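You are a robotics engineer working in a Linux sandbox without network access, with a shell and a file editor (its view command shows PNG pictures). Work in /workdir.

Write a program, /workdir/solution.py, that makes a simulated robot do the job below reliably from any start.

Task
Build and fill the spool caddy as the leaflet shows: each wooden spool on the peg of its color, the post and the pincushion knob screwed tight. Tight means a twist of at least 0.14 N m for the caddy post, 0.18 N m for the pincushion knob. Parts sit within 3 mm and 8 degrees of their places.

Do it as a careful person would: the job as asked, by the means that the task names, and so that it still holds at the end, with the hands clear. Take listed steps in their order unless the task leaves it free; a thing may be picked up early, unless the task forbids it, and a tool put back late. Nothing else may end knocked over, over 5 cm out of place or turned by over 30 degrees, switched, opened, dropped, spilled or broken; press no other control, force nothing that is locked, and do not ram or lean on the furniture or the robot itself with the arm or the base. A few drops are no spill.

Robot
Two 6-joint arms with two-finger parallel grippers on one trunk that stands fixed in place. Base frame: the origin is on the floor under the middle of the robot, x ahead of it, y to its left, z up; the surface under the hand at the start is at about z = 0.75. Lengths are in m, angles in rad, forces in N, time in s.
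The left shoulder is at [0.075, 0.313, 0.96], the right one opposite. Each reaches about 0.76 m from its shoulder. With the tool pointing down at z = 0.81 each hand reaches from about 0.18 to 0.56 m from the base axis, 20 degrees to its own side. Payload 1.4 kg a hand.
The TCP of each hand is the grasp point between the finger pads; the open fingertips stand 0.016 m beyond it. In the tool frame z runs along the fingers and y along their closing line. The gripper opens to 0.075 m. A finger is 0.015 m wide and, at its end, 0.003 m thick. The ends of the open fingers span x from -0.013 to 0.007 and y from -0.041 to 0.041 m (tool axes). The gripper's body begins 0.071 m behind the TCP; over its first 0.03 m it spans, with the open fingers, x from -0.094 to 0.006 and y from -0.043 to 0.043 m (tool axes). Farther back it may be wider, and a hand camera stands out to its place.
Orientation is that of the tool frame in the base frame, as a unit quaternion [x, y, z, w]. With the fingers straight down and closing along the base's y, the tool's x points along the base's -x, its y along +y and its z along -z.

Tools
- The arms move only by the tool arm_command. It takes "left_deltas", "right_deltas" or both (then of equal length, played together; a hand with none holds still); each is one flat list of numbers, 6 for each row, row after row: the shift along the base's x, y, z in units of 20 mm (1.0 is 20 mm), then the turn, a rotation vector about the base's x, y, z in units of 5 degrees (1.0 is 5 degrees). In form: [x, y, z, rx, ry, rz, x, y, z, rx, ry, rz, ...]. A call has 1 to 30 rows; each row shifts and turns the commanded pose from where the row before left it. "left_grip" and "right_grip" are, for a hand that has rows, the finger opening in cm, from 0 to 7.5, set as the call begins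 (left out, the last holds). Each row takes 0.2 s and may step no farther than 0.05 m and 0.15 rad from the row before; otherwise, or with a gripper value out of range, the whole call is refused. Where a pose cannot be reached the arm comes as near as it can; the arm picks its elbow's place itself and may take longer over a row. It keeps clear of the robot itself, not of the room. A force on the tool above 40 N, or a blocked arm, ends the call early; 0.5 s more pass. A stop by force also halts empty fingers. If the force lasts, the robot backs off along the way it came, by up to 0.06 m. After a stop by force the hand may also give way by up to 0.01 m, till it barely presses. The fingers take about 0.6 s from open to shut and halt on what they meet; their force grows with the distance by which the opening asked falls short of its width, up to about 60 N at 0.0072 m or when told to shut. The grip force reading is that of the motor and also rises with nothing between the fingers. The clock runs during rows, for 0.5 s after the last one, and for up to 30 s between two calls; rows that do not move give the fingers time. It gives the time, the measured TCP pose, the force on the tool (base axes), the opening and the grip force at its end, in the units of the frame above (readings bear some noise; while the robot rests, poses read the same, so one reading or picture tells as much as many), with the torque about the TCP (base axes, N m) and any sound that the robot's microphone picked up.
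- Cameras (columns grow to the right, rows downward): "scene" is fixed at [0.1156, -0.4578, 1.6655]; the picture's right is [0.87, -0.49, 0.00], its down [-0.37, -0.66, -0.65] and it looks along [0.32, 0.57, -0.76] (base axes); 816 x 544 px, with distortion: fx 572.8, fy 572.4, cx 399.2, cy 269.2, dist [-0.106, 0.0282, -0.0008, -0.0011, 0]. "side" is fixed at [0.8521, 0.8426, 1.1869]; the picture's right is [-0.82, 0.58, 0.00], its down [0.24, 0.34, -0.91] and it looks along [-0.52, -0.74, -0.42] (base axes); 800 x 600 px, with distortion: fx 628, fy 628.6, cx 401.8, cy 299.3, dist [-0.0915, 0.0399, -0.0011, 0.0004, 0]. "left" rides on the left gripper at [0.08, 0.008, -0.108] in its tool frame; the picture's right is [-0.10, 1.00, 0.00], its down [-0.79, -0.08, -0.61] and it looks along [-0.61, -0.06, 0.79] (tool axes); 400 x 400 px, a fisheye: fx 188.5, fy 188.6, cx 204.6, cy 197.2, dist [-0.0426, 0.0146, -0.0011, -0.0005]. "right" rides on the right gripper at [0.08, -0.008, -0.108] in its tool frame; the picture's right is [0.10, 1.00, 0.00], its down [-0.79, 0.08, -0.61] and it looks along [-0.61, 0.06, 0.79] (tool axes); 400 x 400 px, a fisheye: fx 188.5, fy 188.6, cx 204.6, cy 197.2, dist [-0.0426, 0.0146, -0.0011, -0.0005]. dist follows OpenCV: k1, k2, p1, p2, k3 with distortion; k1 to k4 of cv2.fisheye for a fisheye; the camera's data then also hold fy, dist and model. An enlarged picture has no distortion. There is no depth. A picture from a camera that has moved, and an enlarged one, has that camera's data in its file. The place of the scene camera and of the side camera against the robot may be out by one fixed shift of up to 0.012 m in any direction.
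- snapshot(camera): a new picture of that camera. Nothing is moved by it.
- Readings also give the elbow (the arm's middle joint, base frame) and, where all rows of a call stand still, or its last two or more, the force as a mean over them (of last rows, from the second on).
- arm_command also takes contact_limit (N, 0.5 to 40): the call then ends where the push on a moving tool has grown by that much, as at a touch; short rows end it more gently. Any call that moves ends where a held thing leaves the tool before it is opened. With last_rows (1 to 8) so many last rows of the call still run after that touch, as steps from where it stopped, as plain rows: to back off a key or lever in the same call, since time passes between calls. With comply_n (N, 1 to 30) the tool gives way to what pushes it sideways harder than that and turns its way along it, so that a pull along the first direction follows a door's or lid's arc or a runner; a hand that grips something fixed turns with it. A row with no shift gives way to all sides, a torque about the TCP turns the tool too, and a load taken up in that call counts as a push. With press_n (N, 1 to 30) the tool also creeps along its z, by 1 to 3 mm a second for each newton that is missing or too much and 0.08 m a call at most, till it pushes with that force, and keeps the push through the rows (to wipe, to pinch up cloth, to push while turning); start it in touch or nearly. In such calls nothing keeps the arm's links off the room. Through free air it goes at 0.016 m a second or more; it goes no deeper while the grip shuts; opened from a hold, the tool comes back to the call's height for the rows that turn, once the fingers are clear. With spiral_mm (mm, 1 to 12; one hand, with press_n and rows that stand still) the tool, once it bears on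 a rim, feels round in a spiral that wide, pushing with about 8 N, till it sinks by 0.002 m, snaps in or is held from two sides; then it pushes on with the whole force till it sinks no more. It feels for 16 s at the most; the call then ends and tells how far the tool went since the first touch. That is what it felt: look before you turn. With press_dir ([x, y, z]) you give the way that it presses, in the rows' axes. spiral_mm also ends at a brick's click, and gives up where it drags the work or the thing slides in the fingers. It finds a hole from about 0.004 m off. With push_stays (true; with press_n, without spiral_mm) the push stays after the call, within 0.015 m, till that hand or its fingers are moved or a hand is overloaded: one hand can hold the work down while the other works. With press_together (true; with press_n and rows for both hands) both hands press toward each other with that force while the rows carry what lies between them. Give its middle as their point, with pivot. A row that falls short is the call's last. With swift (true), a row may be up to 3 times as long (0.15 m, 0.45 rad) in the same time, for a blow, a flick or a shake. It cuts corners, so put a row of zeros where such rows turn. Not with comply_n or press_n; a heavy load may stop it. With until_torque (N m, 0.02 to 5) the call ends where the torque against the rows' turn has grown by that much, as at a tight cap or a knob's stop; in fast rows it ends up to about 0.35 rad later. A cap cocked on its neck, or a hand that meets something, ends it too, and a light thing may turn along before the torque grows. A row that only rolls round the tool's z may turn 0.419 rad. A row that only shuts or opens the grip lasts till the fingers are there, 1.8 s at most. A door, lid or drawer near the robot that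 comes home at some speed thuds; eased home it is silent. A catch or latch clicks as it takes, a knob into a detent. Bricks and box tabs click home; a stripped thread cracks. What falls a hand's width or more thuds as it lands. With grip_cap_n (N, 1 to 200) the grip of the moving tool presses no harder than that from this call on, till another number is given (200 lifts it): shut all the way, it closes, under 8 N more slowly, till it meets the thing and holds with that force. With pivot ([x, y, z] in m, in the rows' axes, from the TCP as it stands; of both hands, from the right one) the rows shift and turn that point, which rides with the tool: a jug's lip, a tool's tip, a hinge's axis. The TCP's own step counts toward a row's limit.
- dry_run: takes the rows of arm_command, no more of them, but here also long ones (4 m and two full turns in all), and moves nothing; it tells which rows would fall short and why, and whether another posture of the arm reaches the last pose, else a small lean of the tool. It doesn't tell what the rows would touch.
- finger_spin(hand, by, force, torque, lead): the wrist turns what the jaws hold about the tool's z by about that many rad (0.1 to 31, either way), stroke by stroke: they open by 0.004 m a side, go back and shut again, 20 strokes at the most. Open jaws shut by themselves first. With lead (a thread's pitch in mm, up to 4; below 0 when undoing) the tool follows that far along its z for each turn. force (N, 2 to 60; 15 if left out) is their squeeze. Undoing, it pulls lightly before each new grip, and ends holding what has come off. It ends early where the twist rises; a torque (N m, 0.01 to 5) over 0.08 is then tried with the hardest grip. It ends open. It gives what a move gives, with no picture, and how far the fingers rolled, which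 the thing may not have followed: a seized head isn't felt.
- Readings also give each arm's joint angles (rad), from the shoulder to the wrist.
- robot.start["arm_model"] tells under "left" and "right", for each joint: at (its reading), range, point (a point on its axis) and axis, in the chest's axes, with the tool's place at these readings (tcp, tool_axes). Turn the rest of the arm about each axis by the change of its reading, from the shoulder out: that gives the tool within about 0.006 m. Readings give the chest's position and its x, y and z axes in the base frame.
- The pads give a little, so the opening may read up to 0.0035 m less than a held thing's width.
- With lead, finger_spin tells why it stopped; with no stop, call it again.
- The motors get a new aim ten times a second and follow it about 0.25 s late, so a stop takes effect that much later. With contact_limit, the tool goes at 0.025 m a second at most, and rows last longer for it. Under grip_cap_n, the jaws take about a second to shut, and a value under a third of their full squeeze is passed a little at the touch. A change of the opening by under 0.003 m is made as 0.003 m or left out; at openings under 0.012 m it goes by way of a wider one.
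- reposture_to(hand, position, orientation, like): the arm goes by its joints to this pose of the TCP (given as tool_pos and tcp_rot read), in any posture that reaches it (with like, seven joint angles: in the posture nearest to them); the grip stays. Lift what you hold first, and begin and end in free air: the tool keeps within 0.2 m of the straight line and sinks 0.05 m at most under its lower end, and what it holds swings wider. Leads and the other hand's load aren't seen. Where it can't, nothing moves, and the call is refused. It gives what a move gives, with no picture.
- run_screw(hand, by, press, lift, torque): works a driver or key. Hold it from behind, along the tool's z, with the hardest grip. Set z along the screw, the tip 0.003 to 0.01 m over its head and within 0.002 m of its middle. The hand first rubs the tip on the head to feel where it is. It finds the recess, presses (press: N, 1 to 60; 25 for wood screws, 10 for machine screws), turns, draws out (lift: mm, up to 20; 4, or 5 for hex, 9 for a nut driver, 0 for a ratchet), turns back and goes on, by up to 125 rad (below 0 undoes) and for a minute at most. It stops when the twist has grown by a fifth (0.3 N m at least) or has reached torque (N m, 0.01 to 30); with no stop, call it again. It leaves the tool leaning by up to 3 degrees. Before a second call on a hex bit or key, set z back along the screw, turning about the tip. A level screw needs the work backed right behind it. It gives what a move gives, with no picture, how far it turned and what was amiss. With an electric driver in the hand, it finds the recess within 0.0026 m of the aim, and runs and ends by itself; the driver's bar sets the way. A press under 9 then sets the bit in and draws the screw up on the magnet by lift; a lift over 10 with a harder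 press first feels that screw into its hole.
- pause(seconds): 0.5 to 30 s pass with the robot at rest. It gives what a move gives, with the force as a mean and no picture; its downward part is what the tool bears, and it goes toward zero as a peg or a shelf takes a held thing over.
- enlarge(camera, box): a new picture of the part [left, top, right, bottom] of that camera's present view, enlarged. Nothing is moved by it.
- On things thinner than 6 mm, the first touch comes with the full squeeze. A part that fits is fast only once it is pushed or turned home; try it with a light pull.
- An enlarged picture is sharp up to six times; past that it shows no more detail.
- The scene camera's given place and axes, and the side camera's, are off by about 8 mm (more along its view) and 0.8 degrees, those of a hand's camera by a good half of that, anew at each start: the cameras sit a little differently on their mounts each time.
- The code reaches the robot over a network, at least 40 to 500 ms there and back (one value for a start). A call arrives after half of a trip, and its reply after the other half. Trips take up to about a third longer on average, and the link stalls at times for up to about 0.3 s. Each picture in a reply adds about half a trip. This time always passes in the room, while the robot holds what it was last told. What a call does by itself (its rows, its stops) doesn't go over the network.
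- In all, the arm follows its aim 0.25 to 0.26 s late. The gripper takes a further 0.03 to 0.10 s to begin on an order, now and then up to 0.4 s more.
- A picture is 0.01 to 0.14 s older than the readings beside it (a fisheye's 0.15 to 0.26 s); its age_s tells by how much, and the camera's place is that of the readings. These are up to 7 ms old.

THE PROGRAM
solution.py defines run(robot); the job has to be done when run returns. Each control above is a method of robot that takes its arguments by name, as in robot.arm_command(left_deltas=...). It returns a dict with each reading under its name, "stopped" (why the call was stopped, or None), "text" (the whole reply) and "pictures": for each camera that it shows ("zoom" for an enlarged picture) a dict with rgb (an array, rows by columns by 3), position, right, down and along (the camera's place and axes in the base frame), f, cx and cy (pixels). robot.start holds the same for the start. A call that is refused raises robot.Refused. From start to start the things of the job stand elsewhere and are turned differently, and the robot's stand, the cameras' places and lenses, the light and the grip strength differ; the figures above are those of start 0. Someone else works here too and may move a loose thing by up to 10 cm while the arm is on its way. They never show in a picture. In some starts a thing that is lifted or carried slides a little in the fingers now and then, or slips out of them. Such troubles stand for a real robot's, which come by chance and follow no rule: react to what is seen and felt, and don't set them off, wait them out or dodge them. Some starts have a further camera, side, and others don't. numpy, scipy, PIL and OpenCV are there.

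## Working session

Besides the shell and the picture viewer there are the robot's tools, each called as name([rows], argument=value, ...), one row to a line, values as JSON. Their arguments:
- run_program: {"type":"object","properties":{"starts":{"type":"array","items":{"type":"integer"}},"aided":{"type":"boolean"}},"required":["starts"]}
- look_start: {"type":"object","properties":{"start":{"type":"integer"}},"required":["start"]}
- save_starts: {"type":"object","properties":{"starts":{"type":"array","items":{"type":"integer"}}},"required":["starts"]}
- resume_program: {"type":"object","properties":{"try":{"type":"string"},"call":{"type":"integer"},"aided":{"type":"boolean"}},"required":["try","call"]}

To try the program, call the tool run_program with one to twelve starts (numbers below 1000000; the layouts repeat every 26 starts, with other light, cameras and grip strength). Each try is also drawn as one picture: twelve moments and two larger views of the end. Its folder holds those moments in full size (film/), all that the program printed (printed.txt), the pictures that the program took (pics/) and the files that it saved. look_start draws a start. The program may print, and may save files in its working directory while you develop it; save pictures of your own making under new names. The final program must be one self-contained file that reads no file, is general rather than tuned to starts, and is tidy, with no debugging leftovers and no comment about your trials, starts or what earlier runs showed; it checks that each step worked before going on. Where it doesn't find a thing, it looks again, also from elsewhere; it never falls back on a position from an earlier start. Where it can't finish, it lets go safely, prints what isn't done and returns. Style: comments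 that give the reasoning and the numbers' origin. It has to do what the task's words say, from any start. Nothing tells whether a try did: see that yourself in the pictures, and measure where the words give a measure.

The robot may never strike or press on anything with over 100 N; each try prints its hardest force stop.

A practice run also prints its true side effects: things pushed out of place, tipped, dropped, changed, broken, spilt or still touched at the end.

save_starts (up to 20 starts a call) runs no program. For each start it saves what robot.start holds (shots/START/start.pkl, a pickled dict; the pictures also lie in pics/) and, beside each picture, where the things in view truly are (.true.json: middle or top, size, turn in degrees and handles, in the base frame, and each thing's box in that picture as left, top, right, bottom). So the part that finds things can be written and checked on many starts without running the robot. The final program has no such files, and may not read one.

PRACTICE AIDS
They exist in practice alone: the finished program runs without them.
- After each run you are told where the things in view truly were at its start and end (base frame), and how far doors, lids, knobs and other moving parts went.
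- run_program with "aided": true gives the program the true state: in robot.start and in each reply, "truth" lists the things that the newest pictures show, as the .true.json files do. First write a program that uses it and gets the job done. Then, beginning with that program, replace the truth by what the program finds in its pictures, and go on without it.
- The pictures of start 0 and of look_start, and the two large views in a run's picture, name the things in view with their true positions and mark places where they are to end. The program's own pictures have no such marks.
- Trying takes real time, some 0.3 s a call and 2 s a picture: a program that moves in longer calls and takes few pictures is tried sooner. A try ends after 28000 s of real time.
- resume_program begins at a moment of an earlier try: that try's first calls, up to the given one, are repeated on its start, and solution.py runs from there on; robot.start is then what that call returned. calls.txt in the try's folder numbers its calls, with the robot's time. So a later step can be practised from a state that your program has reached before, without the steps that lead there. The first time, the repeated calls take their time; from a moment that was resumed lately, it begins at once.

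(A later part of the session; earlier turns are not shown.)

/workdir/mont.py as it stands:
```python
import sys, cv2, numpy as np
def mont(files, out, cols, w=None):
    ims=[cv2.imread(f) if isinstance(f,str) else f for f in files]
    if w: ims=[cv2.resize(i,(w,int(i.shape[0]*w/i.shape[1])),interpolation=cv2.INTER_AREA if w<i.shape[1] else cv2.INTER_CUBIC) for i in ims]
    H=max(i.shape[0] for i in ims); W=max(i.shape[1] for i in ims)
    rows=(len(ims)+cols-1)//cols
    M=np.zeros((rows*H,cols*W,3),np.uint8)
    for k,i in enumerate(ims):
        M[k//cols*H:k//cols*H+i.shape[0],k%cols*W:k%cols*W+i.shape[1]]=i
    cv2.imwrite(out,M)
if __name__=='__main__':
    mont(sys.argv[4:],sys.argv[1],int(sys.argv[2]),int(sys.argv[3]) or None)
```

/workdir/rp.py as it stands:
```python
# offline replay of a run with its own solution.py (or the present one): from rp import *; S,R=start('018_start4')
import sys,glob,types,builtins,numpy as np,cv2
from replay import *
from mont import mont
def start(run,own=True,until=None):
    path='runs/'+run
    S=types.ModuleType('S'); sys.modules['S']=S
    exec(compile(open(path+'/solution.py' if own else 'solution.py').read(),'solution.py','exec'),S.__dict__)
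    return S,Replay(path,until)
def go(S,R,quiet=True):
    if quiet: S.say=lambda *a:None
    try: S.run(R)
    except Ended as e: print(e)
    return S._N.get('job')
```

```bash
cd /workdir; cat dev/trace.py dev/log.py dev/opt.py; cat ev.py; cat /tmp/a6.py
```

```text
MAX_SETBACKS, RESUME, ONLY_SURVEY, MAX_CLOCK = 12, None, False, 3000
_U6 = np.repeat([1000, 1 / DEG], 3)
_N = {'setbacks': 0}
class Enough(BaseException): pass
def print(*a):
    say('PRINT', *a); builtins.print(*a)
    if str(a[0]).startswith('Setback'):
        _N['setbacks'] += 1
        if _N['setbacks'] >= MAX_SETBACKS: raise Enough()
def check_clock():
    if _OUT and _OUT[1].clock > MAX_CLOCK: raise Enough()
def after(cls, name):
    def deco(f):
        old = getattr(cls, name) if cls else globals()[name]
        def new(*a, **k):
            t = time.process_time(); r = old(*a, **k); _N['cpu'] = time.process_time() - t; f(r, *a, **k); check_clock(); return r
        setattr(cls, name, new) if cls else globals().__setitem__(name, new)
    return deco
def short(part): return part.kind.name.replace(' spool', '').split()[-1]
def where(part): return 'none' if part.T is None else '%s t%.0f' % ((part.middle * 1000).round().astype(int), tilt_of(part.T) / DEG)
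def vs_truth(look, part):
    truth = look.rig.robot.truth
    if 'caddy base' not in truth or part.T is None: return ''
    word = {'upper tier': 'tier', 'caddy post': 'post'}.get(part.kind.name, part.kind.name.split()[0])
    cands = [t for t in truth.values() if word in t['name'].split()]
    if not cands: return '?'
    b = truth['caddy base']; B = shift(*b['centre'][:2], TABLE) @ turn(2, b['yaw'] * DEG)
    p = carry(shift(*(B - look.world.base.T)[:3, 3]), part.middle[None])[0]
    t = min(cands, key=lambda t: length(p - t['centre']))
    return 'err %s t%d' % (((p - t['centre']) * 1000).round().astype(int), t['tilt'])
@after(Lookout, 'overview')
def _(r, s):
    w = s.world; rel = inverse(w.base.T) @ w.leaflet
    say('overview base', w.base.T[:2, 3] * 1000, yaw_of(w.base.T) / DEG, 'true', [s.rig.robot.truth.get('caddy base', {}).get(k) for k in ('centre', 'yaw')], 'leaflet', w.leaflet[:2, 3] * 1000, yaw_of(w.leaflet) / DEG,
        'boards', [(b[:2, 3] * 1000).round().tolist() + [round(yaw_of(b) / DEG), h] for b, h in w.boards], 'true', [(t['centre'][:2], t['yaw']) for t in s.rig.robot.truth.values() if 'board' in t['name']])
@after(None, 'calibrate')
def _(r, arms, sightings, base):
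    for arm, own in zip(arms, sightings):
        e = np.array([between(arm.true(q - arm.play * way) @ arm.camera @ seen, r) * _U6 for q, way, seen, w in own])
        say('calib', arm.name, len(own), 'rms', np.sqrt((e ** 2).mean(0)), 'offset', arm.offset * 1000)
@after(Lookout, 'search')
def _(r, s, names=None, thorough=False):
    say('search', names, thorough, 'cpu', _N['cpu'], '; '.join('%s %s' % (short(p), vs_truth(s, p) or where(p)) for p in s.world.parts if not p.seat))
@after(Lookout, 'confirm')
def _(r, s, part, names):
    if not r: say('  GONE', short(part), where(part))
@after(Planner, 'next_step')
def _(r, s, part, limit):
    if not r: return say('plan', short(part), where(part), 'NONE')
    t = r.grasp.tool
    say('plan', short(part), where(part), r.grasp.arm.name, 'cost', float(r.cost), 'spin %.0f' % (r.spin / DEG) if r.spin else 'seat' if r.seat else 'stage %s t%.0f' % (r.goal[:2, 3], tilt_of(r.goal) / DEG),
        'pitch %.0f open %.0f' % (np.arctan2(-t[2, 0], -t[2, 2]) / DEG, r.grasp.opening * 1000), 'q', r.grasp.arm.solve(t), 'cpu', _N['cpu'])
@after(Planner, 'adjusted')
def _(r, s, part, grasp, before):
    say('  hover', 'gone' if part.T is None else (part.middle - part.kind.shape.middle(before)) * 1000, where(part), 'ok' if r else 'REPLAN')
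@after(Job, 'descend')
def _(r, s, arm, tool): say('  down err', between(tool, arm.tool)[:3] * 1000, 'F', arm.force)
@after(Lookout, 'in_hand')
def _(r, s, arm, part, held): say('  held', (r - held)[:3, 3] * 1000, 'swing %.1f' % (length((r - held)[:3, 2]) / DEG), 'open %.1f/%.1f' % (arm.opening * 1000, arm.grip * 1000), 'sup', _N.get('sup'))
@after(None, 'refit_held')
def _(r, *a): _N['sup'] = r and float(r.support)
@after(None, 'register')
def _(r, *a): _N['reg'] = _N.get('reg', '') + ('+' if r is not None else '-')
@after(Lookout, 'gauge')
def _(r, s, arm, part, seat, held=None):
    reg = _N.pop('reg', '')
    if r[0] is None: return say('  gauge NONE', reg)
    m = -misplacement(part, r[0], seat.pose) * _U6; R = turn(2, -heading_of(-arm.tool[:3, 0] + arm.tool[:3, 2]))[:3, :3]
    say('  gauge' if held is not None else '  inspect', R @ m[:3], 'lean', R @ m[3:], reg, 'sup', _N['sup'] if held is not None else '', 'dheld', (r[1] - held)[:3, 3] * 1000 if held is not None else '')
@after(Rig, 'jog')
def _(r, s, arm, change, rows=1):
    _N.setdefault('jogs', []).append((''.join(str(j + 1) for j in np.nonzero(change)[0]), arm.tool.copy()))
@after(Job, 'enter')
def _(r, s, grasp, tip):
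    sl = grasp.arm.slant(grasp.foot); out = []
    for name, tool in _N.pop('jogs', []):
        off = (tool @ grasp.held)[:3, 3] - tip; out.append('%s:%.1f@%.0f' % (name, length((off - off[2] * sl)[:2]) * 1000, off[2] * 1000))
    say('  enter', 'OK' if r else 'BLOCKED', ' '.join(out))
@after(Job, 'stroke')
def _(r, s, grasp, angle, press=0.0):
    tr = s.rig.robot.truth
    say('  stroke %.0f' % (angle / DEG), press, 'caddy %.1f' % (r / DEG), 'off', (s.world.base.T - grasp.tool @ PAD)[:2, 3] * 1000, [tr[k]['yaw'] for k in ('caddy base', 'caddy post', 'upper caddy tier', 'pincushion knob') if k in tr])
@after(Job, 'persist')
def _(r, s, task, *a, **k):
    if r and a and isinstance(a[0], Thing): save_state(s.rig.robot, str(s.world.parts.index(a[0])), s)
    if r and task.__name__ == 'new' or task.__name__ == 'survey':
        save_state(s.rig.robot, 'survey', s)
        if ONLY_SURVEY: raise Enough()
@logged
def run(robot):
    try:
        if robot.start['clock'] > 1:
            job = load_state(robot, RESUME); Lookout.survey = lambda s: None
        else: job = Job(robot)
        _N['job'] = job
        job.run()
    except Enough: say('ENOUGH')
import pickle, time, traceback, io, sys, builtins
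np.set_printoptions(precision=2, suppress=True, linewidth=220)
class Logged:
    """Wraps the robot: records every call for offline replay."""
    def __init__(s, robot):
        s.r = robot; s.start = robot.start; s.Refused = robot.Refused; s.f = open('log.pkl', 'wb'); s.n = 0; s.truth = {}
        s.clock = robot.start['clock']; s.put('start', {}, robot.start)
    def put(s, name, k, r):
        r = dict(r); r['pictures'] = {c: {**p, 'rgb': cv2.imencode('.png', p['rgb'])[1]} for c, p in r.get('pictures', {}).items()}
        pickle.dump((name, k, r), s.f); s.f.flush(); s.clock = r.get('clock', s.clock); s.n += 1
        for t in r.get('truth', []): s.truth[t['name'] + (str(t['centre']) if 'bobbin' in t['name'] else '')] = t
    def __getattr__(s, name):
        def f(**k):
            try: r = getattr(s.r, name)(**k)
            except s.Refused as e:
                pickle.dump((name, k, {'refused': str(e)}), s.f); s.f.flush(); raise
            s.put(name, k, r); return r
        return f
_OUT, _REPLAY = [], []
def say(*a):
    line = ' '.join(('%.2f' % x if isinstance(x, float) else str(x)) for x in a)
    if _OUT: _OUT[0].write('[%d %.0f] ' % (_OUT[1].n, _OUT[1].clock) + line + '\n'); _OUT[0].flush()
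    else: builtins.print('[%d]' % _REPLAY[0].n if _REPLAY else '', line)
def logged(main):
    def run(robot):
        if type(robot).__name__ == 'Replay': _REPLAY[:] = [robot]; return main(robot)
        r = Logged(robot); _OUT[:] = [open('say.txt', 'w'), r]; t = time.time()
        try: main(r)
        except Exception: say(traceback.format_exc()); print(traceback.format_exc()[-700:])
        say('real time', time.time() - t)
    return run
def draw(view, items, k=2):
    im = cv2.resize(view.rgb[..., ::-1], None, fx=k, fy=k, interpolation=cv2.INTER_CUBIC)
    for shape, T in items:
        for u in visible_edges(view, shape, T, [i for i in items if i[1] is not T and hasattr(i[0], 'cast')], 5)[1]:
            cv2.circle(im, tuple(np.round(((u + 0.5) * k - 0.5) * 16).astype(int).tolist()), 14, (255, 255, 0), -1, cv2.LINE_AA, 4)
    return im


_KINDS = {k.name: k for k in [BASE_KIND, POST_KIND, TIER_KIND, KNOB_KIND, BOBBIN_KIND, THIMBLE_KIND, *SPOOL_KINDS.values()]}
class _P(pickle.Pickler):
    def persistent_id(s, o):
        if o is s.robot: return 'robot'
        if isinstance(o, Kind): return 'k:' + o.name
        if isinstance(o, np.ndarray) and o.dtype == np.uint8 and o.ndim == 3: return 'z:%d,%d,%d' % o.shape
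        if isinstance(o, (type, Shape, type(say))):
            for k, v in globals().items():
                if v is o and k[0] != '_': return 'g:' + k
class _U(pickle.Unpickler):
    def persistent_load(s, k):
        return s.robot if k == 'robot' else _KINDS[k[2:]] if k[0] == 'k' else np.zeros(eval(k[2:]), np.uint8) if k[0] == 'z' else globals()[k[2:]]
def save_state(robot, name, state):
    if not _OUT: return
    with open('state_%s.pkl' % name, 'wb') as f:
        p = _P(f); p.robot = robot; p.dump(state)
    say('STATE', name, 'after call', robot.n - 1)
def load_state(robot, path):
    u = _U(open(path, 'rb')); u.robot = robot; return u.load()
MAX_SETBACKS, MAX_CLOCK = 7, 1250
_ready = World.ready_for
def _ready_for(w, part):
    i = w.parts.index(part); k = int(abs(w.leaflet[0, 3]) * 1e5) % 7
    return _ready(w, part) and not (1 <= i <= 7 and (i - 1 - k) % 7 > 1)
World.ready_for = _ready_for
# access to dumped events: E=events('024',0); views_of('024',0,e)
import pickle,numpy as np,cv2
from lib import *
import lib
from replay import load,unpack
from mont import mont
np.set_printoptions(precision=2,suppress=True,linewidth=200)
KINDS={k.name:k for k in [BASE_KIND,POST_KIND,TIER_KIND,KNOB_KIND,BOBBIN_KIND,THIMBLE_KIND,*SPOOL_KINDS.values()]}
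def events(run,n): return pickle.load(open(f'runs/{run}_start{n}/events.pkl','rb'))
_L={}
def views_of(run,n,e):
    if (run,n) not in _L: _L.clear(); _L[run,n]=load(f'runs/{run}_start{n}')
    out=[]
    for k,name,T,f,c,cov in e['views']:
        v=View(unpack(_L[run,n][k][2])['pictures']['zoom'],T); v.covered=np.unpackbits(cov)[:v.covered.size].reshape(v.covered.shape).astype(np.float32); v.name=name; out.append(v)
    return out
def host_shape(e): return TIER_WITH_STUD if e['part'].split()[-1] in('knob','bobbin','thimble') else BASE_WITH_POST if e['tight'] else BASE
def crop(view,items,centre,r,size=330):
    c=view.project(centre); h=r*view.scale(centre); k=size/(2*h); M=np.array([[k,0,size/2-k*c[0]],[0,k,size/2-k*c[1]]])
    im=cv2.warpAffine(view.rgb[...,::-1],M,(size,size),flags=cv2.INTER_CUBIC)
    for shape,T in items:
        for u in visible_edges(view,shape,T,[i for i in items if i[1] is not T],3)[1]:
            cv2.circle(im,tuple(np.round((M@np.r_[u,1])*16).astype(int).tolist()),12,(255,255,0),-1,cv2.LINE_AA,4)
    return im
import sys; sys.path.insert(0,'/workdir')
from ev import *
np.set_printoptions(precision=1,suppress=True,linewidth=200)
for n in sys.argv[1:]:
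    E=events('024',n); last=None
    for i,e in enumerate(E):
        if e['what']=='gauge': g=e
        if e['what']=='enter':
            J=[]; k=i-1
            while E[k]['what']=='jog': J.insert(0,E[k]); k-=1
            D=[j for j in J if j['rows']==3]; pre=([g]+J)[len(J)-len(D)]
            mount=np.array([0.06,0.3 if e['arm']=='left' else -0.3,0.96]); r=unit((e['tip']-mount)*[1,1,0]); t=np.cross(UP,r); sl=(0.96-e['tip'][2])/(length((e['tip']-mount)[:2])-0.02)
            def m(x):
                off=(x['tool']@e['held'])[:3,3]-e['tip']; return np.array([off@r-off[2]*sl,off@t,off[2]])*1000
            print(n,e['n'],g['part'][:5],e['arm'][0],'OK' if e['ok'] else 'xx',len(g['views']),'ways',''.join('=' if a==b else str(j+1) for j,(a,b) in enumerate(zip(pre['way'],g['way']))),m(pre),m(D[0]),'dq',((D[0]['q']-D[0]['q0'])*1000).round().astype(int),'sl %.2f'%sl)
```

```bash
cd /workdir; ps aux | grep dump | head; cat /tmp/o1 /tmp/o2; cat dump.py; OMP_NUM_THREADS=1 python3 /tmp/a6.py 0 1 13
```

```text
agent     6382  0.0  0.1   5260  4240 ?        S    06:58   0:00 sh -c for n in 0 3 8 5 2 15; do python3 dump.py 024 $n; done
agent     6383  0.0  0.1   5260  4196 ?        S    06:58   0:00 sh -c for n in 1 13 12 4 7 11; do python3 dump.py 024 $n; done
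agent     6578  0.0  0.0   4320  2668 ?        S    07:03   0:00 grep dump
0 537 811
3 421 653
1 126 366
13 441 688
# replays runs and stores every gauge (views + poses), jog and arrival: dump.py run start...
import sys,pickle
from rp import *
run=sys.argv[1]
for n in sys.argv[2:]:
    S,R=start(f'{run}_start{n}'); E=[]; cur=[]
    S.MAX_CLOCK=1e9
    @S.after(S.Lookout,'look')
    def _(v,s,name,points): cur.append((R.n-1,name,v)); del cur[:-4]
    old=S.Lookout.gauge
    def gauge(s,arm,part,seat,held=None):
        cur.clear(); w=s.world; host0=seat.host.T.copy(); others=[(t.kind.name,t.T.copy()) for t in w.things(part,seat.host)]
        r=old(s,arm,part,seat,held)
        E.append(dict(what='gauge',n=R.n,part=part.kind.name,arm=arm.name,q=arm.q,way=arm.way,tool=arm.tool,held0=held,held=r[1],T=r[0],host=seat.host.T.copy(),host0=host0,seatT=seat.T,peg=seat.peg,tight=w.post.tight,others=others,lag=arm.lag.copy(),
             views=[(k,name,v.T.copy(),v.f,v.centre,np.packbits(v.covered>0.5)) for k,name,v in cur]))
        return r
    S.Lookout.gauge=gauge
    oj=S.Rig.jog
    def jog(s,arm,change,rows=1):
        q,way,lag=arm.q,arm.way,arm.lag.copy(); r=oj(s,arm,change,rows)
        E.append(dict(what='jog',n=R.n,arm=arm.name,q0=q,way0=way,q=arm.q,way=arm.way,change=change,lag=lag,got=r,tool=arm.tool,rows=rows,play=arm.play,force=arm.force)); return r
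    S.Rig.jog=jog
    oa=S.Rig.arrive
    def arrive(s,arm,q,before=(),grip=None):
        lag=arm.lag.copy(); oa(s,arm,q,before,grip)
        E.append(dict(what='arrive',n=R.n,arm=arm.name,goal=q,now=arm.now,way=arm.way,lag=lag,err=S.between(arm.true(q),arm.tool),long=len(before),tool=arm.tool,opening=arm.opening,force=arm.force,things=[(t.kind.name,t.T.copy()) for t in (S._N['job'].world.things())]))
    S.Rig.arrive=arrive
    @S.after(S.Job,'enter')
    def _(r,s,grasp,tip): E.append(dict(what='enter',n=R.n,ok=r,tip=tip,held=grasp.held,arm=grasp.arm.name))
    om=S.Rig.move
    def move(s,arm,goals=None,grip=None,settle=2):
        om(s,arm,goals,grip,settle); w=S._N['job'].world
        E.append(dict(what='move',n=R.n,arm=arm.name,tool=arm.tool,goal=arm.true(arm.goal),q=arm.q,qgoal=arm.goal,way=arm.way,force=arm.force,opening=arm.opening,base=w.base.T))
    S.Rig.move=move
    S.builtins=types.SimpleNamespace(print=lambda *a:None)
    go(S,R)
    pickle.dump(E,open(f'runs/{run}_start{n}/events.pkl','wb')); print(n,len(E),R.n,flush=True)
0 165 caddy l OK 4 ways ====== [-0.1 -0.6  7.6] [ 1.8  0.9 -4.2] dq [ -1  30   2 -16   8   0] sl 0.37
0 286 red s l OK 4 ways ===4== [0.2 0.1 8. ] [ 1.6  2.4 -3.6] dq [  2  29   0 -11   2   6] sl 0.33
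0 318 white l xx 2 ways ====5= [-0.3  0.7 11.8] [1.3 0.9 0.4] dq [ 0 24 -4 -1  0  4] sl 0.30
0 335 white l xx 3 ways ====5= [-0.   0.1  9.3] [0.8 0.2 0.4] dq [ 1 18 -1 -2 -3  4] sl 0.30
0 356 white l xx 3 ways ====5= [-0.   0.3  6.4] [ 0.8  0.8 -0.1] dq [ 1 13 -1 -1 -3 10] sl 0.30
0 423 white l xx 2 ways ====5= [-0.3  0.5 13.5] [0.7 0.7 0.6] dq [ 0 23  3 -6  0  5] sl 0.30
0 434 white l xx 2 ways ====5= [0.3 0.1 8.9] [0.7 0.  0.3] dq [ 0 16  0 -1  0  3] sl 0.30
0 497 white l xx 3 ways ====5= [ 0.1  0.6 12.3] [0.9 0.3 0.3] dq [ 1 26 -6  5 -4  8] sl 0.30
0 503 white l xx 3 ways ====== [-0.4  0.4  3.7] [-0.6  1.5 -1. ] dq [ 3  9  1  1 -2  4] sl 0.30
0 575 white l xx 2 ways ====5= [-0.6  0.3 10.6] [-0.2  0.4 -0. ] dq [ 0 21 -2  2  0  6] sl 0.30
0 587 white l xx 2 ways ====5= [-0.1  0.6  8.5] [0.9 0.5 0.1] dq [ 1 18 -2 -2 -2  1] sl 0.30
0 647 white l xx 3 ways ====5= [-0.4  0.7  6.9] [ 0.6  0.9 -0. ] dq [ 0 14 -1 -2 -1  9] sl 0.30
0 667 white l xx 3 ways ====5= [ 0.   0.4 13.8] [1.6 0.6 0.1] dq [ 0 29 -5  1  2  8] sl 0.30
0 736 upper r OK 2 ways ==3==6 [-0.5  0.1  7.1] [-0.4 -0.1 -8.1] dq [ 1 24  4 -4 -3  0] sl 0.14
0 764 pincu r OK 2 ways =====6 [ 0.2 -0.  12.3] [-0.  -0.1 -5.1] dq [ 0 27  4 -2  2 -1] sl 0.14
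0 803 pincu l OK 2 ways ====== [-0.3  0.   6.7] [ 0.1  2.8 -5.7] dq [ 7 28 -1  0 -5  5] sl 0.17
1 285 green l OK 3 ways ====== [0.1 0.  6.9] [ 1.6  1.3 -5. ] dq [ 1 24 -1 -6  3  0] sl 0.30
1 318 yello l OK 3 ways =====6 [ 0.1 -0.2  9.5] [ 1.8  0.1 -4.9] dq [ 0 30  1 -8  1 -1] sl 0.32
13 133 caddy l OK 4 ways ====== [-0.6 -0.2  3.9] [ 1.2  1.3 -3.2] dq [ 3 21 -3 -9  0  2] sl 0.37
13 245 green l xx 4 ways ===45= [-0.6  4.7  6.9] [ 1.9  8.2 -0.5] dq [ 10  29   0 -22  -6   3] sl 0.38
13 256 green l OK 4 ways ====== [0.2 0.6 9.1] [ 2.5  2.7 -6. ] dq [ 10  45  -3 -14 -14   4] sl 0.38
13 321 blue  l xx 4 ways ==3=5= [-0.5  3.1 10.3] [ 1.1  4.7 -1.9] dq [ 5 28  0 -8 -4  3] sl 0.34
13 356 blue  l xx 3 ways ====5= [-1.   4.3 11.3] [ 0.1  6.5 -0.8] dq [ 5 27  0 -6 -3  5] sl 0.34
13 380 blue  l xx 3 ways ====5= [-1.2  3.5 21.3] [ 0.6  5.8 -1.2] dq [ 7 51 -3 -3 -3  6] sl 0.34
13 446 blue  l xx 4 ways ====5= [-0.2  3.7  8.1] [ 0.7  6.1 -0.7] dq [ 6 20 -1 -3 -3  4] sl 0.34
13 472 blue  l xx 4 ways ====5= [-0.2  1.9  6.7] [ 0.4  4.7 -1.5] dq [ 5 18 -2  0  0  5] sl 0.34
13 544 blue  l xx 3 ways =2==5= [ 1.   4.2 -0.7] [ 2.1  6.4 -0.8] dq [ 5  2  3 -7  1 14] sl 0.34
13 599 blue  r OK 3 ways =====6 [-0.3  0.   7.5] [-0.3  0.4 -3.2] dq [ 0 16  2 -2  1  1] sl 0.26
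13 640 upper l OK 4 ways ====56 [0.5 3.3 7.5] [  1.8   3.  -10. ] dq [  3  39  -1  -5 -11   0] sl 0.17
```

```bash
cd /workdir; cat src/30_vision.py src/45_calibration.py; sed -n 250,290p src/60_planning.py
```

```text
# ---------------------------------------------------------------------------------------------
# Measuring in pictures: a shape's edges are projected and pulled onto the edges in the picture.
# ---------------------------------------------------------------------------------------------

# Colours as log(red / green) and log(green / blue), which light and shade hardly change. Each finish
# lies near a line from its glossy or pale look to its full one: (one end, other end, scatter).
TINTS = {'white': ((-0.02, 0.0), (0.06, 0.12), 0.05), 'board': ((0.13, 0.17), (0.2, 0.31), 0.04),
         'beech': ((0.2, 0.33), (0.32, 0.53), 0.06), 'walnut': ((0.2, 0.1), (0.43, 0.36), 0.05),
         'red': ((0.85, 0.02), (1.15, 0.04), 0.12), 'cushion': ((0.55, 0.01), (1.0, -0.03), 0.08),
         'pink': ((0.42, -0.13), (0.53, 0.0), 0.07), 'orange': ((0.55, 0.54), (0.68, 0.85), 0.1),
         'yellow': ((0.18, 0.95), (0.27, 1.4), 0.13), 'brass': ((0.2, 0.62), (0.33, 0.95), 0.09),
         'green': ((-0.65, 0.52), (-0.45, 0.45), 0.13), 'blue': ((-0.4, -0.6), (-0.2, -0.4), 0.12),
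         'purple': ((0.32, -0.58), (0.37, -0.4), 0.11)}


class View:
    """An enlarged (undistorted) picture and the pose T of the camera that took it."""

    def __init__(self, picture, T):
        self.rgb, self.f, self.T = picture['rgb'], picture['f'], T
        self.centre = np.array([picture['cx'], picture['cy']])
        self.size = np.array(self.rgb.shape[1::-1])
        self.smooth = cv2.GaussianBlur(self.rgb.astype(np.float32), (0, 0), 0.7)
        self.covered = np.zeros(self.rgb.shape[:2], np.float32)     # 1 where something is in the way
        self.maps = {}

    @cached_property
    def tint(self):
        return -np.diff(np.log(self.smooth + 12), axis=2)       # the 12 keeps grain in the dark from counting

    def likeness(self, finish):
        """For each pixel, from 0 to 1, how well its colour fits this finish."""
        if finish not in self.maps:
            pale, full, scatter = (np.float32(value) for value in TINTS[finish])
            along = np.clip((self.tint - pale) @ (full - pale) / ((full - pale) @ (full - pale)), 0, 1)
            self.maps[finish] = np.exp(-0.5 * (length(self.tint - pale - along[..., None] * (full - pale)) / scatter) ** 2)
        return self.maps[finish]

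    def blurred(self, sigma):
        if sigma not in self.maps:
            self.maps[sigma] = cv2.GaussianBlur(self.smooth, (0, 0), sigma)
        return self.maps[sigma]

    @property
    def eye(self):
        return self.T[:3, 3]

    def project(self, points):
        local = (points - self.eye) @ self.T[:3, :3]
        return self.f * local[..., :2] / np.maximum(local[..., 2:], 0.01) + self.centre

    def scale(self, point):
        """Pixels to the metre at this point."""
        return self.f / max((point - self.eye) @ self.T[:3, 2], 0.01)

    def rays(self, pixels):
        return np.concatenate([(pixels - self.centre) / self.f, np.ones_like(pixels[..., :1])], -1) @ self.T[:3, :3].T

    def on_level(self, pixels, z):
        rays = self.rays(pixels)
        return self.eye + rays * (z - self.eye[2]) / np.minimum(rays[..., 2:], -1e-3)

    def shows(self, pixels):
        inside = ((pixels > 3) & (pixels < self.size - 4)).all(-1)
        return inside & (sample(self.covered, pixels) < 0.5)

    def cover(self, points, margin=2):
        """Marks the convex hull of these points as out of sight."""
        hull = cv2.convexHull(np.clip(self.project(points), -5000, 5000).astype(np.int32))
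        cv2.fillConvexPoly(self.covered, hull, 1.0)
        cv2.polylines(self.covered, [hull], True, 1.0, 2 * margin + 1)


def sample(image, pixels):
    """Bilinear samples of a picture at any array of (column, row)."""
    flat = pixels.reshape(-1, 2).astype(np.float32)
    rows = np.zeros((len(flat) // 1024 + 1, 1024, 2), np.float32)     # remap takes no long rows
    rows.reshape(-1, 2)[:len(flat)] = flat
    values = cv2.remap(image, rows, None, cv2.INTER_LINEAR, borderMode=cv2.BORDER_REPLICATE)
    return values.reshape((-1,) + image.shape[2:])[:len(flat)].reshape(pixels.shape[:-1] + image.shape[2:])


def in_front(eye, points, others):
    """Which points are hidden from eye by one of the (shape, pose) in others."""
    hidden = np.zeros(len(points), bool)
    reach = length(points - eye)
    rays = (points - eye) / reach[:, None]
    for shape, T in others:
        near = ~hidden & (length(np.cross(rays, shape.middle(T) - eye)) < shape.span)
        if near.any():
            hidden[near] = shape.cast((eye - T[:3, 3]) @ T[:3, :3], rays[near] @ T[:3, :3])[0] < reach[near] - 0.6 * MM
    return hidden


def visible_edges(view, shape, T, others=(), spacing=6):
    """Edge points about spacing pixels apart: places, pixels, normals in the picture, weights."""
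    eye = (view.eye - T[:3, 3]) @ T[:3, :3]
    points, tangents, weights = shape.edges(eye, spacing * length(eye) / view.f)
    points, tangents = carry(T, points), tangents @ T[:3, :3].T
    pixels = view.project(points)
    along = unit(view.project(points + 1e-4 * tangents) - pixels)
    seen = view.shows(pixels)
    seen[seen] = ~in_front(view.eye, points[seen], others)
    return points[seen], pixels[seen], (along[:, ::-1] * [-1, 1])[seen], weights[seen]


def edge_offsets(view, pixels, normals, reach):
    """How far along each normal the nearest clear edge lies (pixels), and how clear it is (0 to 1)."""
    steps = np.arange(-reach - 1, reach + 1.01, 0.5)
    across = pixels[:, None] + steps[:, None] * normals[:, None]
    along = (normals[:, ::-1] * [-1, 1])[:, None]
    profile = sum(sample(view.smooth, across + k * along) for k in (-1.5, 0, 1.5)) / 3
    slope = length(profile[:, 2:] - profile[:, :-2])
    before, peak, after, steps = slope[:, :-2], slope[:, 1:-1], slope[:, 2:], steps[2:-2]
    appeal = ((peak >= after) & (peak > before)) * np.minimum(peak, 25) * np.exp(-0.5 * (steps / (0.6 * reach)) ** 2)
    best = np.arange(len(pixels)), appeal.argmax(1)
    before, peak, after = before[best], peak[best], after[best]
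    fine = 0.25 * np.clip((before - after) / np.minimum(before - 2 * peak + after, -1e-6), -1, 1)
    # Grain makes slopes of up to 3 grey levels a pixel; from 15 on an edge is beyond doubt.
    return steps[best[1]] + fine, np.clip((peak - 3) / 12, 0, 1) * (appeal[best] > 0)


def doubt(position, angle):
    """The information matrix of a pose known to about so many m and rad (one figure or three each)."""
    return np.diag(np.r_[np.broadcast_to(position, 3), np.broadcast_to(angle, 3)] ** -2.0)


class Fit:
    """The pose T of one rigid thing that best explains its edges in one or more views.

    sights is a list of (view, shape); prior is what is known about the guess beforehand.
    support is the share of the edges in sight that were found, seen is their number.
    """

    def __init__(self, sights, guess, prior, others=(), reaches=(10, 6, 4, 2.5, 2)):
        self.T, self.information, self.support, self.seen = guess, prior, 0.0, 0.0
        for reach in reaches:
            rows = [self.measure(view, shape, others, reach) for view, shape in sights]
            change, offsets, weights, clear = (np.concatenate(column) for column in zip(*rows))
            self.seen = weights.sum()
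            if self.seen < 3:
                return
            back, step = between(self.T, guess), np.zeros(6)
            for k in range(6):
                # Wrong edges lose their say as the tolerance shrinks. Neighbouring points err
                # together, so each counts as if it were good to one pixel only.
                tolerance = max(0.35, 0.15 * reach, 0.5 * reach * 0.6 ** k)
                say = weights * clear / (1 + ((offsets - change @ step) / tolerance) ** 2)
                self.information = change.T @ (change * say[:, None]) + prior
                step = np.linalg.solve(self.information, change.T @ (say * offsets) + prior @ back)
            self.T = nudged(self.T, step)
        self.support = (weights * clear * (np.abs(offsets - change @ step) < 0.8)).sum() / self.seen

    def measure(self, view, shape, others, reach):
        points, pixels, normals, weights = visible_edges(view, shape, self.T, others)
        offsets, clear = edge_offsets(view, pixels, normals, reach)
        local = (points - view.eye) @ view.T[:3, :3]
        by_shift = np.c_[normals, -(normals * local[:, :2]).sum(1) / local[:, 2]] * view.f / local[:, 2:] @ view.T[:3, :3].T
        return np.c_[by_shift, np.cross(points - self.T[:3, 3], by_shift)], offsets, weights, clear


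def colour_spots(view, shape, T, others=()):
    """Pixels spread over what shows of a shape, listed by the finish that should be seen there."""
    outline = view.project(carry(T, shape.rims))
    pixels = np.stack(grid(*np.linspace(outline.min(0), outline.max(0), 18)[1:-1].T), -1)
    rays = view.rays(pixels)
    depth, face = shape.cast((view.eye - T[:3, 3]) @ T[:3, :3], rays @ T[:3, :3])
    seen = (face >= 0) & view.shows(pixels)
    seen[seen] = ~in_front(view.eye, view.eye + rays[seen] * depth[seen, None], others)
    finish = np.where(seen, shape.finish[face], '')
    return {name: pixels[finish == name] for name in TINTS if name in finish}


def slide(view, shape, T, radius, others=(), stride=None):
    """T moved across the line of sight by up to radius (m), to where edges and colours agree best.

    Also gives that agreement, from 0 to 1. stride is the search's step in pixels.
    """
    scale = view.scale(T[:3, 3])
    stride = stride or max(1.5, round(radius * scale / 7) / 2)
    _, pixels, normals, weights = visible_edges(view, shape, T, others, spacing=max(6, 2 * stride))
    if not len(pixels):
        return T, 0.0
    count = int(radius * scale / stride) + 1
    moves = np.stack(grid(*[stride * np.arange(-count, count + 1)] * 2), -1)
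    moves = moves[length(moves) <= stride * count][:, None]
    blurred = view.blurred(0.8 * stride)
    rise = length(sample(blurred, pixels + moves + stride * normals) - sample(blurred, pixels + moves - stride * normals))
    agreement = np.sqrt(np.minimum(rise / 60, 1)) @ weights / weights.sum()
    spots = colour_spots(view, shape, T, others) if isinstance(shape, Shape) else None
    if spots:
        likeness = np.hstack([sample(view.likeness(finish), at + moves) for finish, at in spots.items()])
        agreement = 0.65 * agreement + 0.35 * likeness.mean(1)
    best = moves[agreement.argmax(), 0]
    return pose(T[:3, :3], T[:3, 3] + view.T[:3, :2] @ best / scale), agreement.max()


def place_camera(arm, views):
    """Finds the camera's true place on the hand from (view, outline) of the fingers at several openings."""
    guess, _ = slide(*views[-1], np.eye(4), 0.014)
    fit = Fit(views, guess, doubt(0.005, 0.007), reaches=(14, 10, 8, 6, 4, 3, 2, 2))
    if fit.support < 0.4:
        raise Trouble(f'the {arm.name} fingers are not to be made out')
    arm.camera = inverse(fit.T) @ arm.camera_read


def calibrate(arms, sightings, base):
    """Sets the arms' errors such that all sightings of the base agree, and gives its pose.

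    For each arm, a sighting holds its joints, their ways, the base's pose from the camera, and a weight.
    """
    sightings = [[np.array(column) for column in zip(*own)] for own in sightings]
    cameras = [arm.camera for arm in arms]
    # Likely sizes of the unknowns, in mm and mrad.
    size = 1e-3 * np.r_[25, 25, 2, 20, np.tile(np.r_[     # the base: x, y, z, yaw; then for each arm:
        12, 15, 12, 50, 40, 60,             # offsets
        0, 0.4, 0.7, 1.5, 4, 1,             # sag, for each N m
        0.5, 0.7, 0.4, 0.5, 0.6, 0.5,       # play
        0.3, 0.3, 0.3, 5, 5, 5,             # the camera's place, beyond what the fingers showed
        8, 4, 4, 5, 8, 0], 2)]              # the arm's stand, which leans back by about 20 mrad

    def adopt(x):
        x = x * size
        for arm, own, camera in zip(arms, x[4:].reshape(2, 5, 6), cameras):
            arm.offset, arm.sag, arm.play = own[0], USUAL_SAG + own[1], USUAL_PLAY + own[2]
            arm.camera = inverse(nudged(np.eye(4), own[3])) @ camera
            arm.askew = nudged(pose(position=arm.mount) @ turn(1, -0.02), own[4]) @ pose(position=-arm.mount)
        return shift(*(base[:3, 3] + x[:3])) @ turn(2, yaw_of(base) + x[3])

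    def misfit(x):
        T = adopt(x)
        errors = [(weight @ between(arm.true(q - arm.play * way) @ arm.camera @ seen, T)[..., None]).ravel()
                  for arm, (q, way, seen, weight) in zip(arms, sightings)]
        return np.concatenate(errors + [x])

    rough = least_squares(misfit, np.zeros(len(size))).x
    return adopt(least_squares(misfit, rough, loss='soft_l1', f_scale=2.0).x)
        for other, T in others:
            other.T = T
        return culprit and self.aside(culprit, self.grasps(culprit, culprit.T), part.middle)

    def stands(self, arm, count):
        """Joint settings, as unlike as can be, from which the hand's camera sees the base; the nearest first."""
        middle = self.world.base.T[:3, 3] + 0.02 * UP
        heading, pitch, distance, high, wide = self.dice.uniform(
            [-100 * DEG, -30 * DEG, 0.26, 0.1, -0.3], [100 * DEG, 45 * DEG, 0.48, 0.5, 0.3], (4000, 5)).T
        cameras = tool_facing(heading_of(middle - arm.mount) + heading, pitch) @ arm.camera
        sight = (cameras[:, :3, :3] @ unit(np.c_[wide, -high, np.ones_like(wide)])[..., None])[..., 0]
        q = arm.solve(pose(cameras[:, :3, :3], middle - distance[:, None] * sight) @ inverse(arm.camera))
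        q = q[(arm.margin(q) > 0.05) & (np.abs(q[:, 4:]) < [0.9, 1.5]).all(1)]
        # An arm that is not yet calibrated may be 3 cm off, and parts that are not yet found may stand 12 cm tall.
        tools, solids = arm.true(q), self.solids(arm, self.world.base) + [(shift(z=TABLE), (2.0, 2.0, 0.085))]
        q = q[(gaps(tools, hand_balls(WIDEST), solids, 0.06).min(1) == 0.06) & (self.blindness(arm, tools, middle, solids[:-1]) == 0)]
        if len(q) < count:
            raise Trouble(f'the {arm.name} hand has no room to look round')
        chosen = [q[np.abs(q - q.mean(0)).sum(1).argmin()]]
        while len(chosen) < count:
            chosen.append(q[length((q[:, None] - chosen) * [2, 1.5, 1.5, 1, 1, 0.5]).min(1).argmax()])
        ordered = [arm.goal]
        while chosen:
            ordered.append(chosen.pop(int(np.abs(chosen - ordered[-1]).max(1).argmin())))
        return ordered[1:]

    def turning(self, part):
        """The best grasp for turning a seated part clockwise, and how far one stroke from it can go."""
        kind, best = part.kind, (np.inf, None, 0.0)
        for arm in self.arms:
            for (height, width), pitch in ((grip, pitch) for grip in np.array(kind.grips) * MM for pitch in np.arange(30, 56, 5) * DEG):
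                tools = pose(position=part.T[:3, 3] + height * UP) @ tool_facing(HEADINGS, pitch) @ inverse(PAD)
                costs = self.strain(arm, tools)
                able, opening = costs < np.inf, kind.girth * MM + 0.018
                if able.any():
                    costs[able] += self.cramp(tools[able], opening, self.solids(arm, part), solids_of(kind, part.T))
                for count in range(3, 12):
                    strokes = np.array([np.roll(costs, k) for k in range(count + 1)])
                    # Long strokes save time; the thickest grip passes on the most torque.
                    totals = strokes.max(0) + 22 / count - 200 * width
                    i = totals.argmin()
```

```bash
cd /workdir; cat sy; ./sy 024 13 200 480 260
```

```text
#!/bin/bash
# sy run start from to : compact log between two call numbers
grep -v "overview\|calib\|STATE" runs/$1_start$2/say.txt | sed 's/  */ /g; s/\[ /[/g; s/ \]/]/g; s/ cpu [0-9.]*//; s/ dheld.*//' | awk -v a=$3 -v b=$4 '{n=substr($1,2)+0; if(n>=a&&n<=b)print}' | cut -c1-${5:-130}
[204 348] inspect [0.03 -0.02 0.26] lean [0. -0.02 0.] ++++ sup
[204 348] plan green [472 539 765] t90 left cost 3.46 seat pitch -25 open 75 q [0.78 1.01 -0.29 0.85 -0.45 -1.58]
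[211 356] hover [-1.61 1.16 -0.03] [471 540 765] t90 ok
[212 364] down err [4.6 5.2 -1.38] F [-0.5 -0.5 2.7]
[215 368] held [8.2 6.12 6.78] swing 15.6 open 27.8/20.2 sup 0.40
[218 379] held [6.1 0.69 -4.64] swing 11.1 open 27.8/20.2 sup 0.92
[220 383] held [-0.07 0.02 0.09] swing 0.1 open 27.8/20.2 sup 0.91
[224 383] gauge [-0.17 3.04 39.23] lean [-0.09 0.17 0.] ++++ sup 0.83
[229 387] gauge [3.36 1.57 35.23] lean [-0.3 0.05 0.] ++++ sup 0.79
[245 412] enter BLOCKED 46:4.5@4 245:2.8@4 246:4.2@4 245:3.3@4 245:2.9@4 5:3.3@3 25:3.3@3 25:3.2@3 6:2.7@2 25:4.0@3 25:4.5@3 25:4.3@4 45:4.9@10 45:4.3@7 2:8.5@-1 2:9.5@-1
[250 414] gauge [3.11 -2.15 36.03] lean [-11.01 2.81 0.] ++++ sup 0.90
[255 418] gauge [3.69 0.41 38.4] lean [-1.06 -0.26 0.] ++++ sup 0.79
[256 422] enter OK 2:3.9@-6
[263 428] inspect [0.07 -0.6 -0.32] lean [0.01 0.14 0.] ++++ sup
[263 428] plan blue [407 117 770] t0 left cost 0.05 seat pitch 40 open 44 q [-0.47 0.4 0.8 -0.32 -0.07 0.04]
[268 436] hover [0.89 -0.37 0.] [408 117 770] t0 ok
[269 439] down err [13.83 -13.64 14.49] F [0.4 -1.5 6.6]
[269 439] PRINT Setback: the hand does not get down to the blue spool.
[285 445] plan blue [408 117 770] t0 left cost 0.24 seat pitch 45 open 44 q [-0.52 0.4 0.88 -0.48 0.09 -0.13]
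[290 461] hover [3.91 3.5 0.] [412 120 770] t0 ok
[291 465] down err [0.71 2. -2.4] F [0.9 0.6 4.3]
[294 468] held [0.56 0.07 -2.1] swing 0.1 open 27.8/20.2 sup 0.73
[296 471] held [0.01 -0.02 0.] swing 0.1 open 27.8/20.2 sup 0.76
[300 471] gauge [0.86 -3.73 43.27] lean [0.04 0.34 0.] ++++ sup 0.79
[305 475] gauge [2.16 0.77 36.78] lean [-0.05 0.07 0.] ++++ sup 0.81
[321 500] enter BLOCKED 6:2.5@7 5:3.0@8 35:2.6@6 5:2.7@6 5:3.4@6 5:3.4@6 5:3.3@6 5:4.2@7 5:3.7@7 5:4.2@7 35:4.1@9 5:2.8@10 5:2.8@10 5:2.8@10 2:4.9@-2 2:4.7@-3
[325 502] gauge [1.46 1.89 30.46] lean [-7.98 0.62 0.] +++ sup 0.80
[329 506] gauge [-1.62 0.02 31.26] lean [-0.96 1.14 0.] +++ sup 0.76
[332 509] gauge [-2.03 -1.61 30.3] lean [-0.42 1.24 0.] ++ sup 0.77
[336 511] gauge [1.21 -1.67 32.62] lean [-0.26 0.51 0.] +++ sup 0.80
[340 514] gauge [0.93 1.46 33.] lean [0.04 0.61 0.] +++ sup 0.80
[356 540] enter BLOCKED 6:3.2@3 5:3.1@4 5:3.1@4 5:2.6@4 5:2.9@5 5:3.9@5 5:3.1@5 5:4.8@5 5:2.9@6 35:4.2@12 35:3.5@12 35:3.8@9 5:4.7@10 5:4.0@11 2:6.5@-1 2:7.2@-1
[360 542] gauge [1.35 0.13 31.86] lean [-7.69 -1.09 0.] +++ sup 0.75
[364 545] gauge [1. 1.64 33.93] lean [-0.78 0.32 0.] +++ sup 0.78
[380 570] enter BLOCKED 6:2.9@4 6:4.0@5 5:4.2@5 5:4.2@6 35:4.3@10 35:4.7@10 5:3.4@11 5:3.3@12 5:4.3@12 35:3.3@17 35:3.9@18 5:2.7@19 5:3.1@20 5:2.5@21 2:5.9@-1 2:6.6@-1
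[384 572] gauge [0.88 3.34 32.12] lean [-11.75 -2.75 0.] +++ sup 0.75
[384 572] PRINT Setback: the blue spool cannot be lined up with its peg.
[388 576] held [0.15 0.05 -0.4] swing 0.2 open 27.8/20.2 sup 0.73
[390 585] down err [2.7 -0.03 2.34] F [0.5 0.3 4.8]
[408 594] plan blue [600 360 779] t0 left cost 0.45 seat pitch 40 open 44 q [0.11 0.8 0.03 0.06 0.02 -0.05]
[415 607] hover [5.07 0.12 0.] [605 360 779] t0 ok
[416 612] down err [1.47 -0.24 2.02] F [0.4 1.7 3.5]
[419 616] held [1.57 0.06 -2.8] swing 0.6 open 27.8/20.2 sup 0.73
[421 622] held [0.12 0.06 -0.06] swing 0.1 open 27.8/20.2 sup 0.71
[425 622] gauge [-3.22 0.46 40.76] lean [0.02 0.01 0.] ++++ sup 0.82
[430 625] gauge [0.29 0.45 34.23] lean [-0.12 0.2 0.] ++++ sup 0.79
[446 651] enter BLOCKED 36:3.4@10 36:2.6@6 5:3.3@6 5:4.1@6 5:2.7@6 5:2.8@7 5:2.8@7 5:2.0@7 6:2.5@7 5:3.4@7 5:2.7@7 5:2.6@8 5:2.5@8 5:3.5@8 2:6.2@-1 2:6.6@-1
[451 653] gauge [0.37 3.32 31.22] lean [-8.4 0.98 0.] ++++ sup 0.78
[456 656] gauge [0.12 0.49 33.75] lean [-0.68 1.01 0.] ++++ sup 0.82
[472 682] enter BLOCKED 36:4.1@9 36:2.4@5 6:2.4@5 6:1.8@5 6:2.1@5 6:3.0@6 35:2.2@4 6:1.8@5 6:3.3@5 5:2.7@5 5:3.4@6 5:2.9@6 5:3.0@6 5:1.7@7 2:4.7@-1 2:5.1@-2
[477 684] gauge [2.16 1.18 31.35] lean [-11.87 2.38 0.] ++++ sup 0.78
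[477 684] PRINT Setback: the blue spool cannot be lined up with its peg.
```

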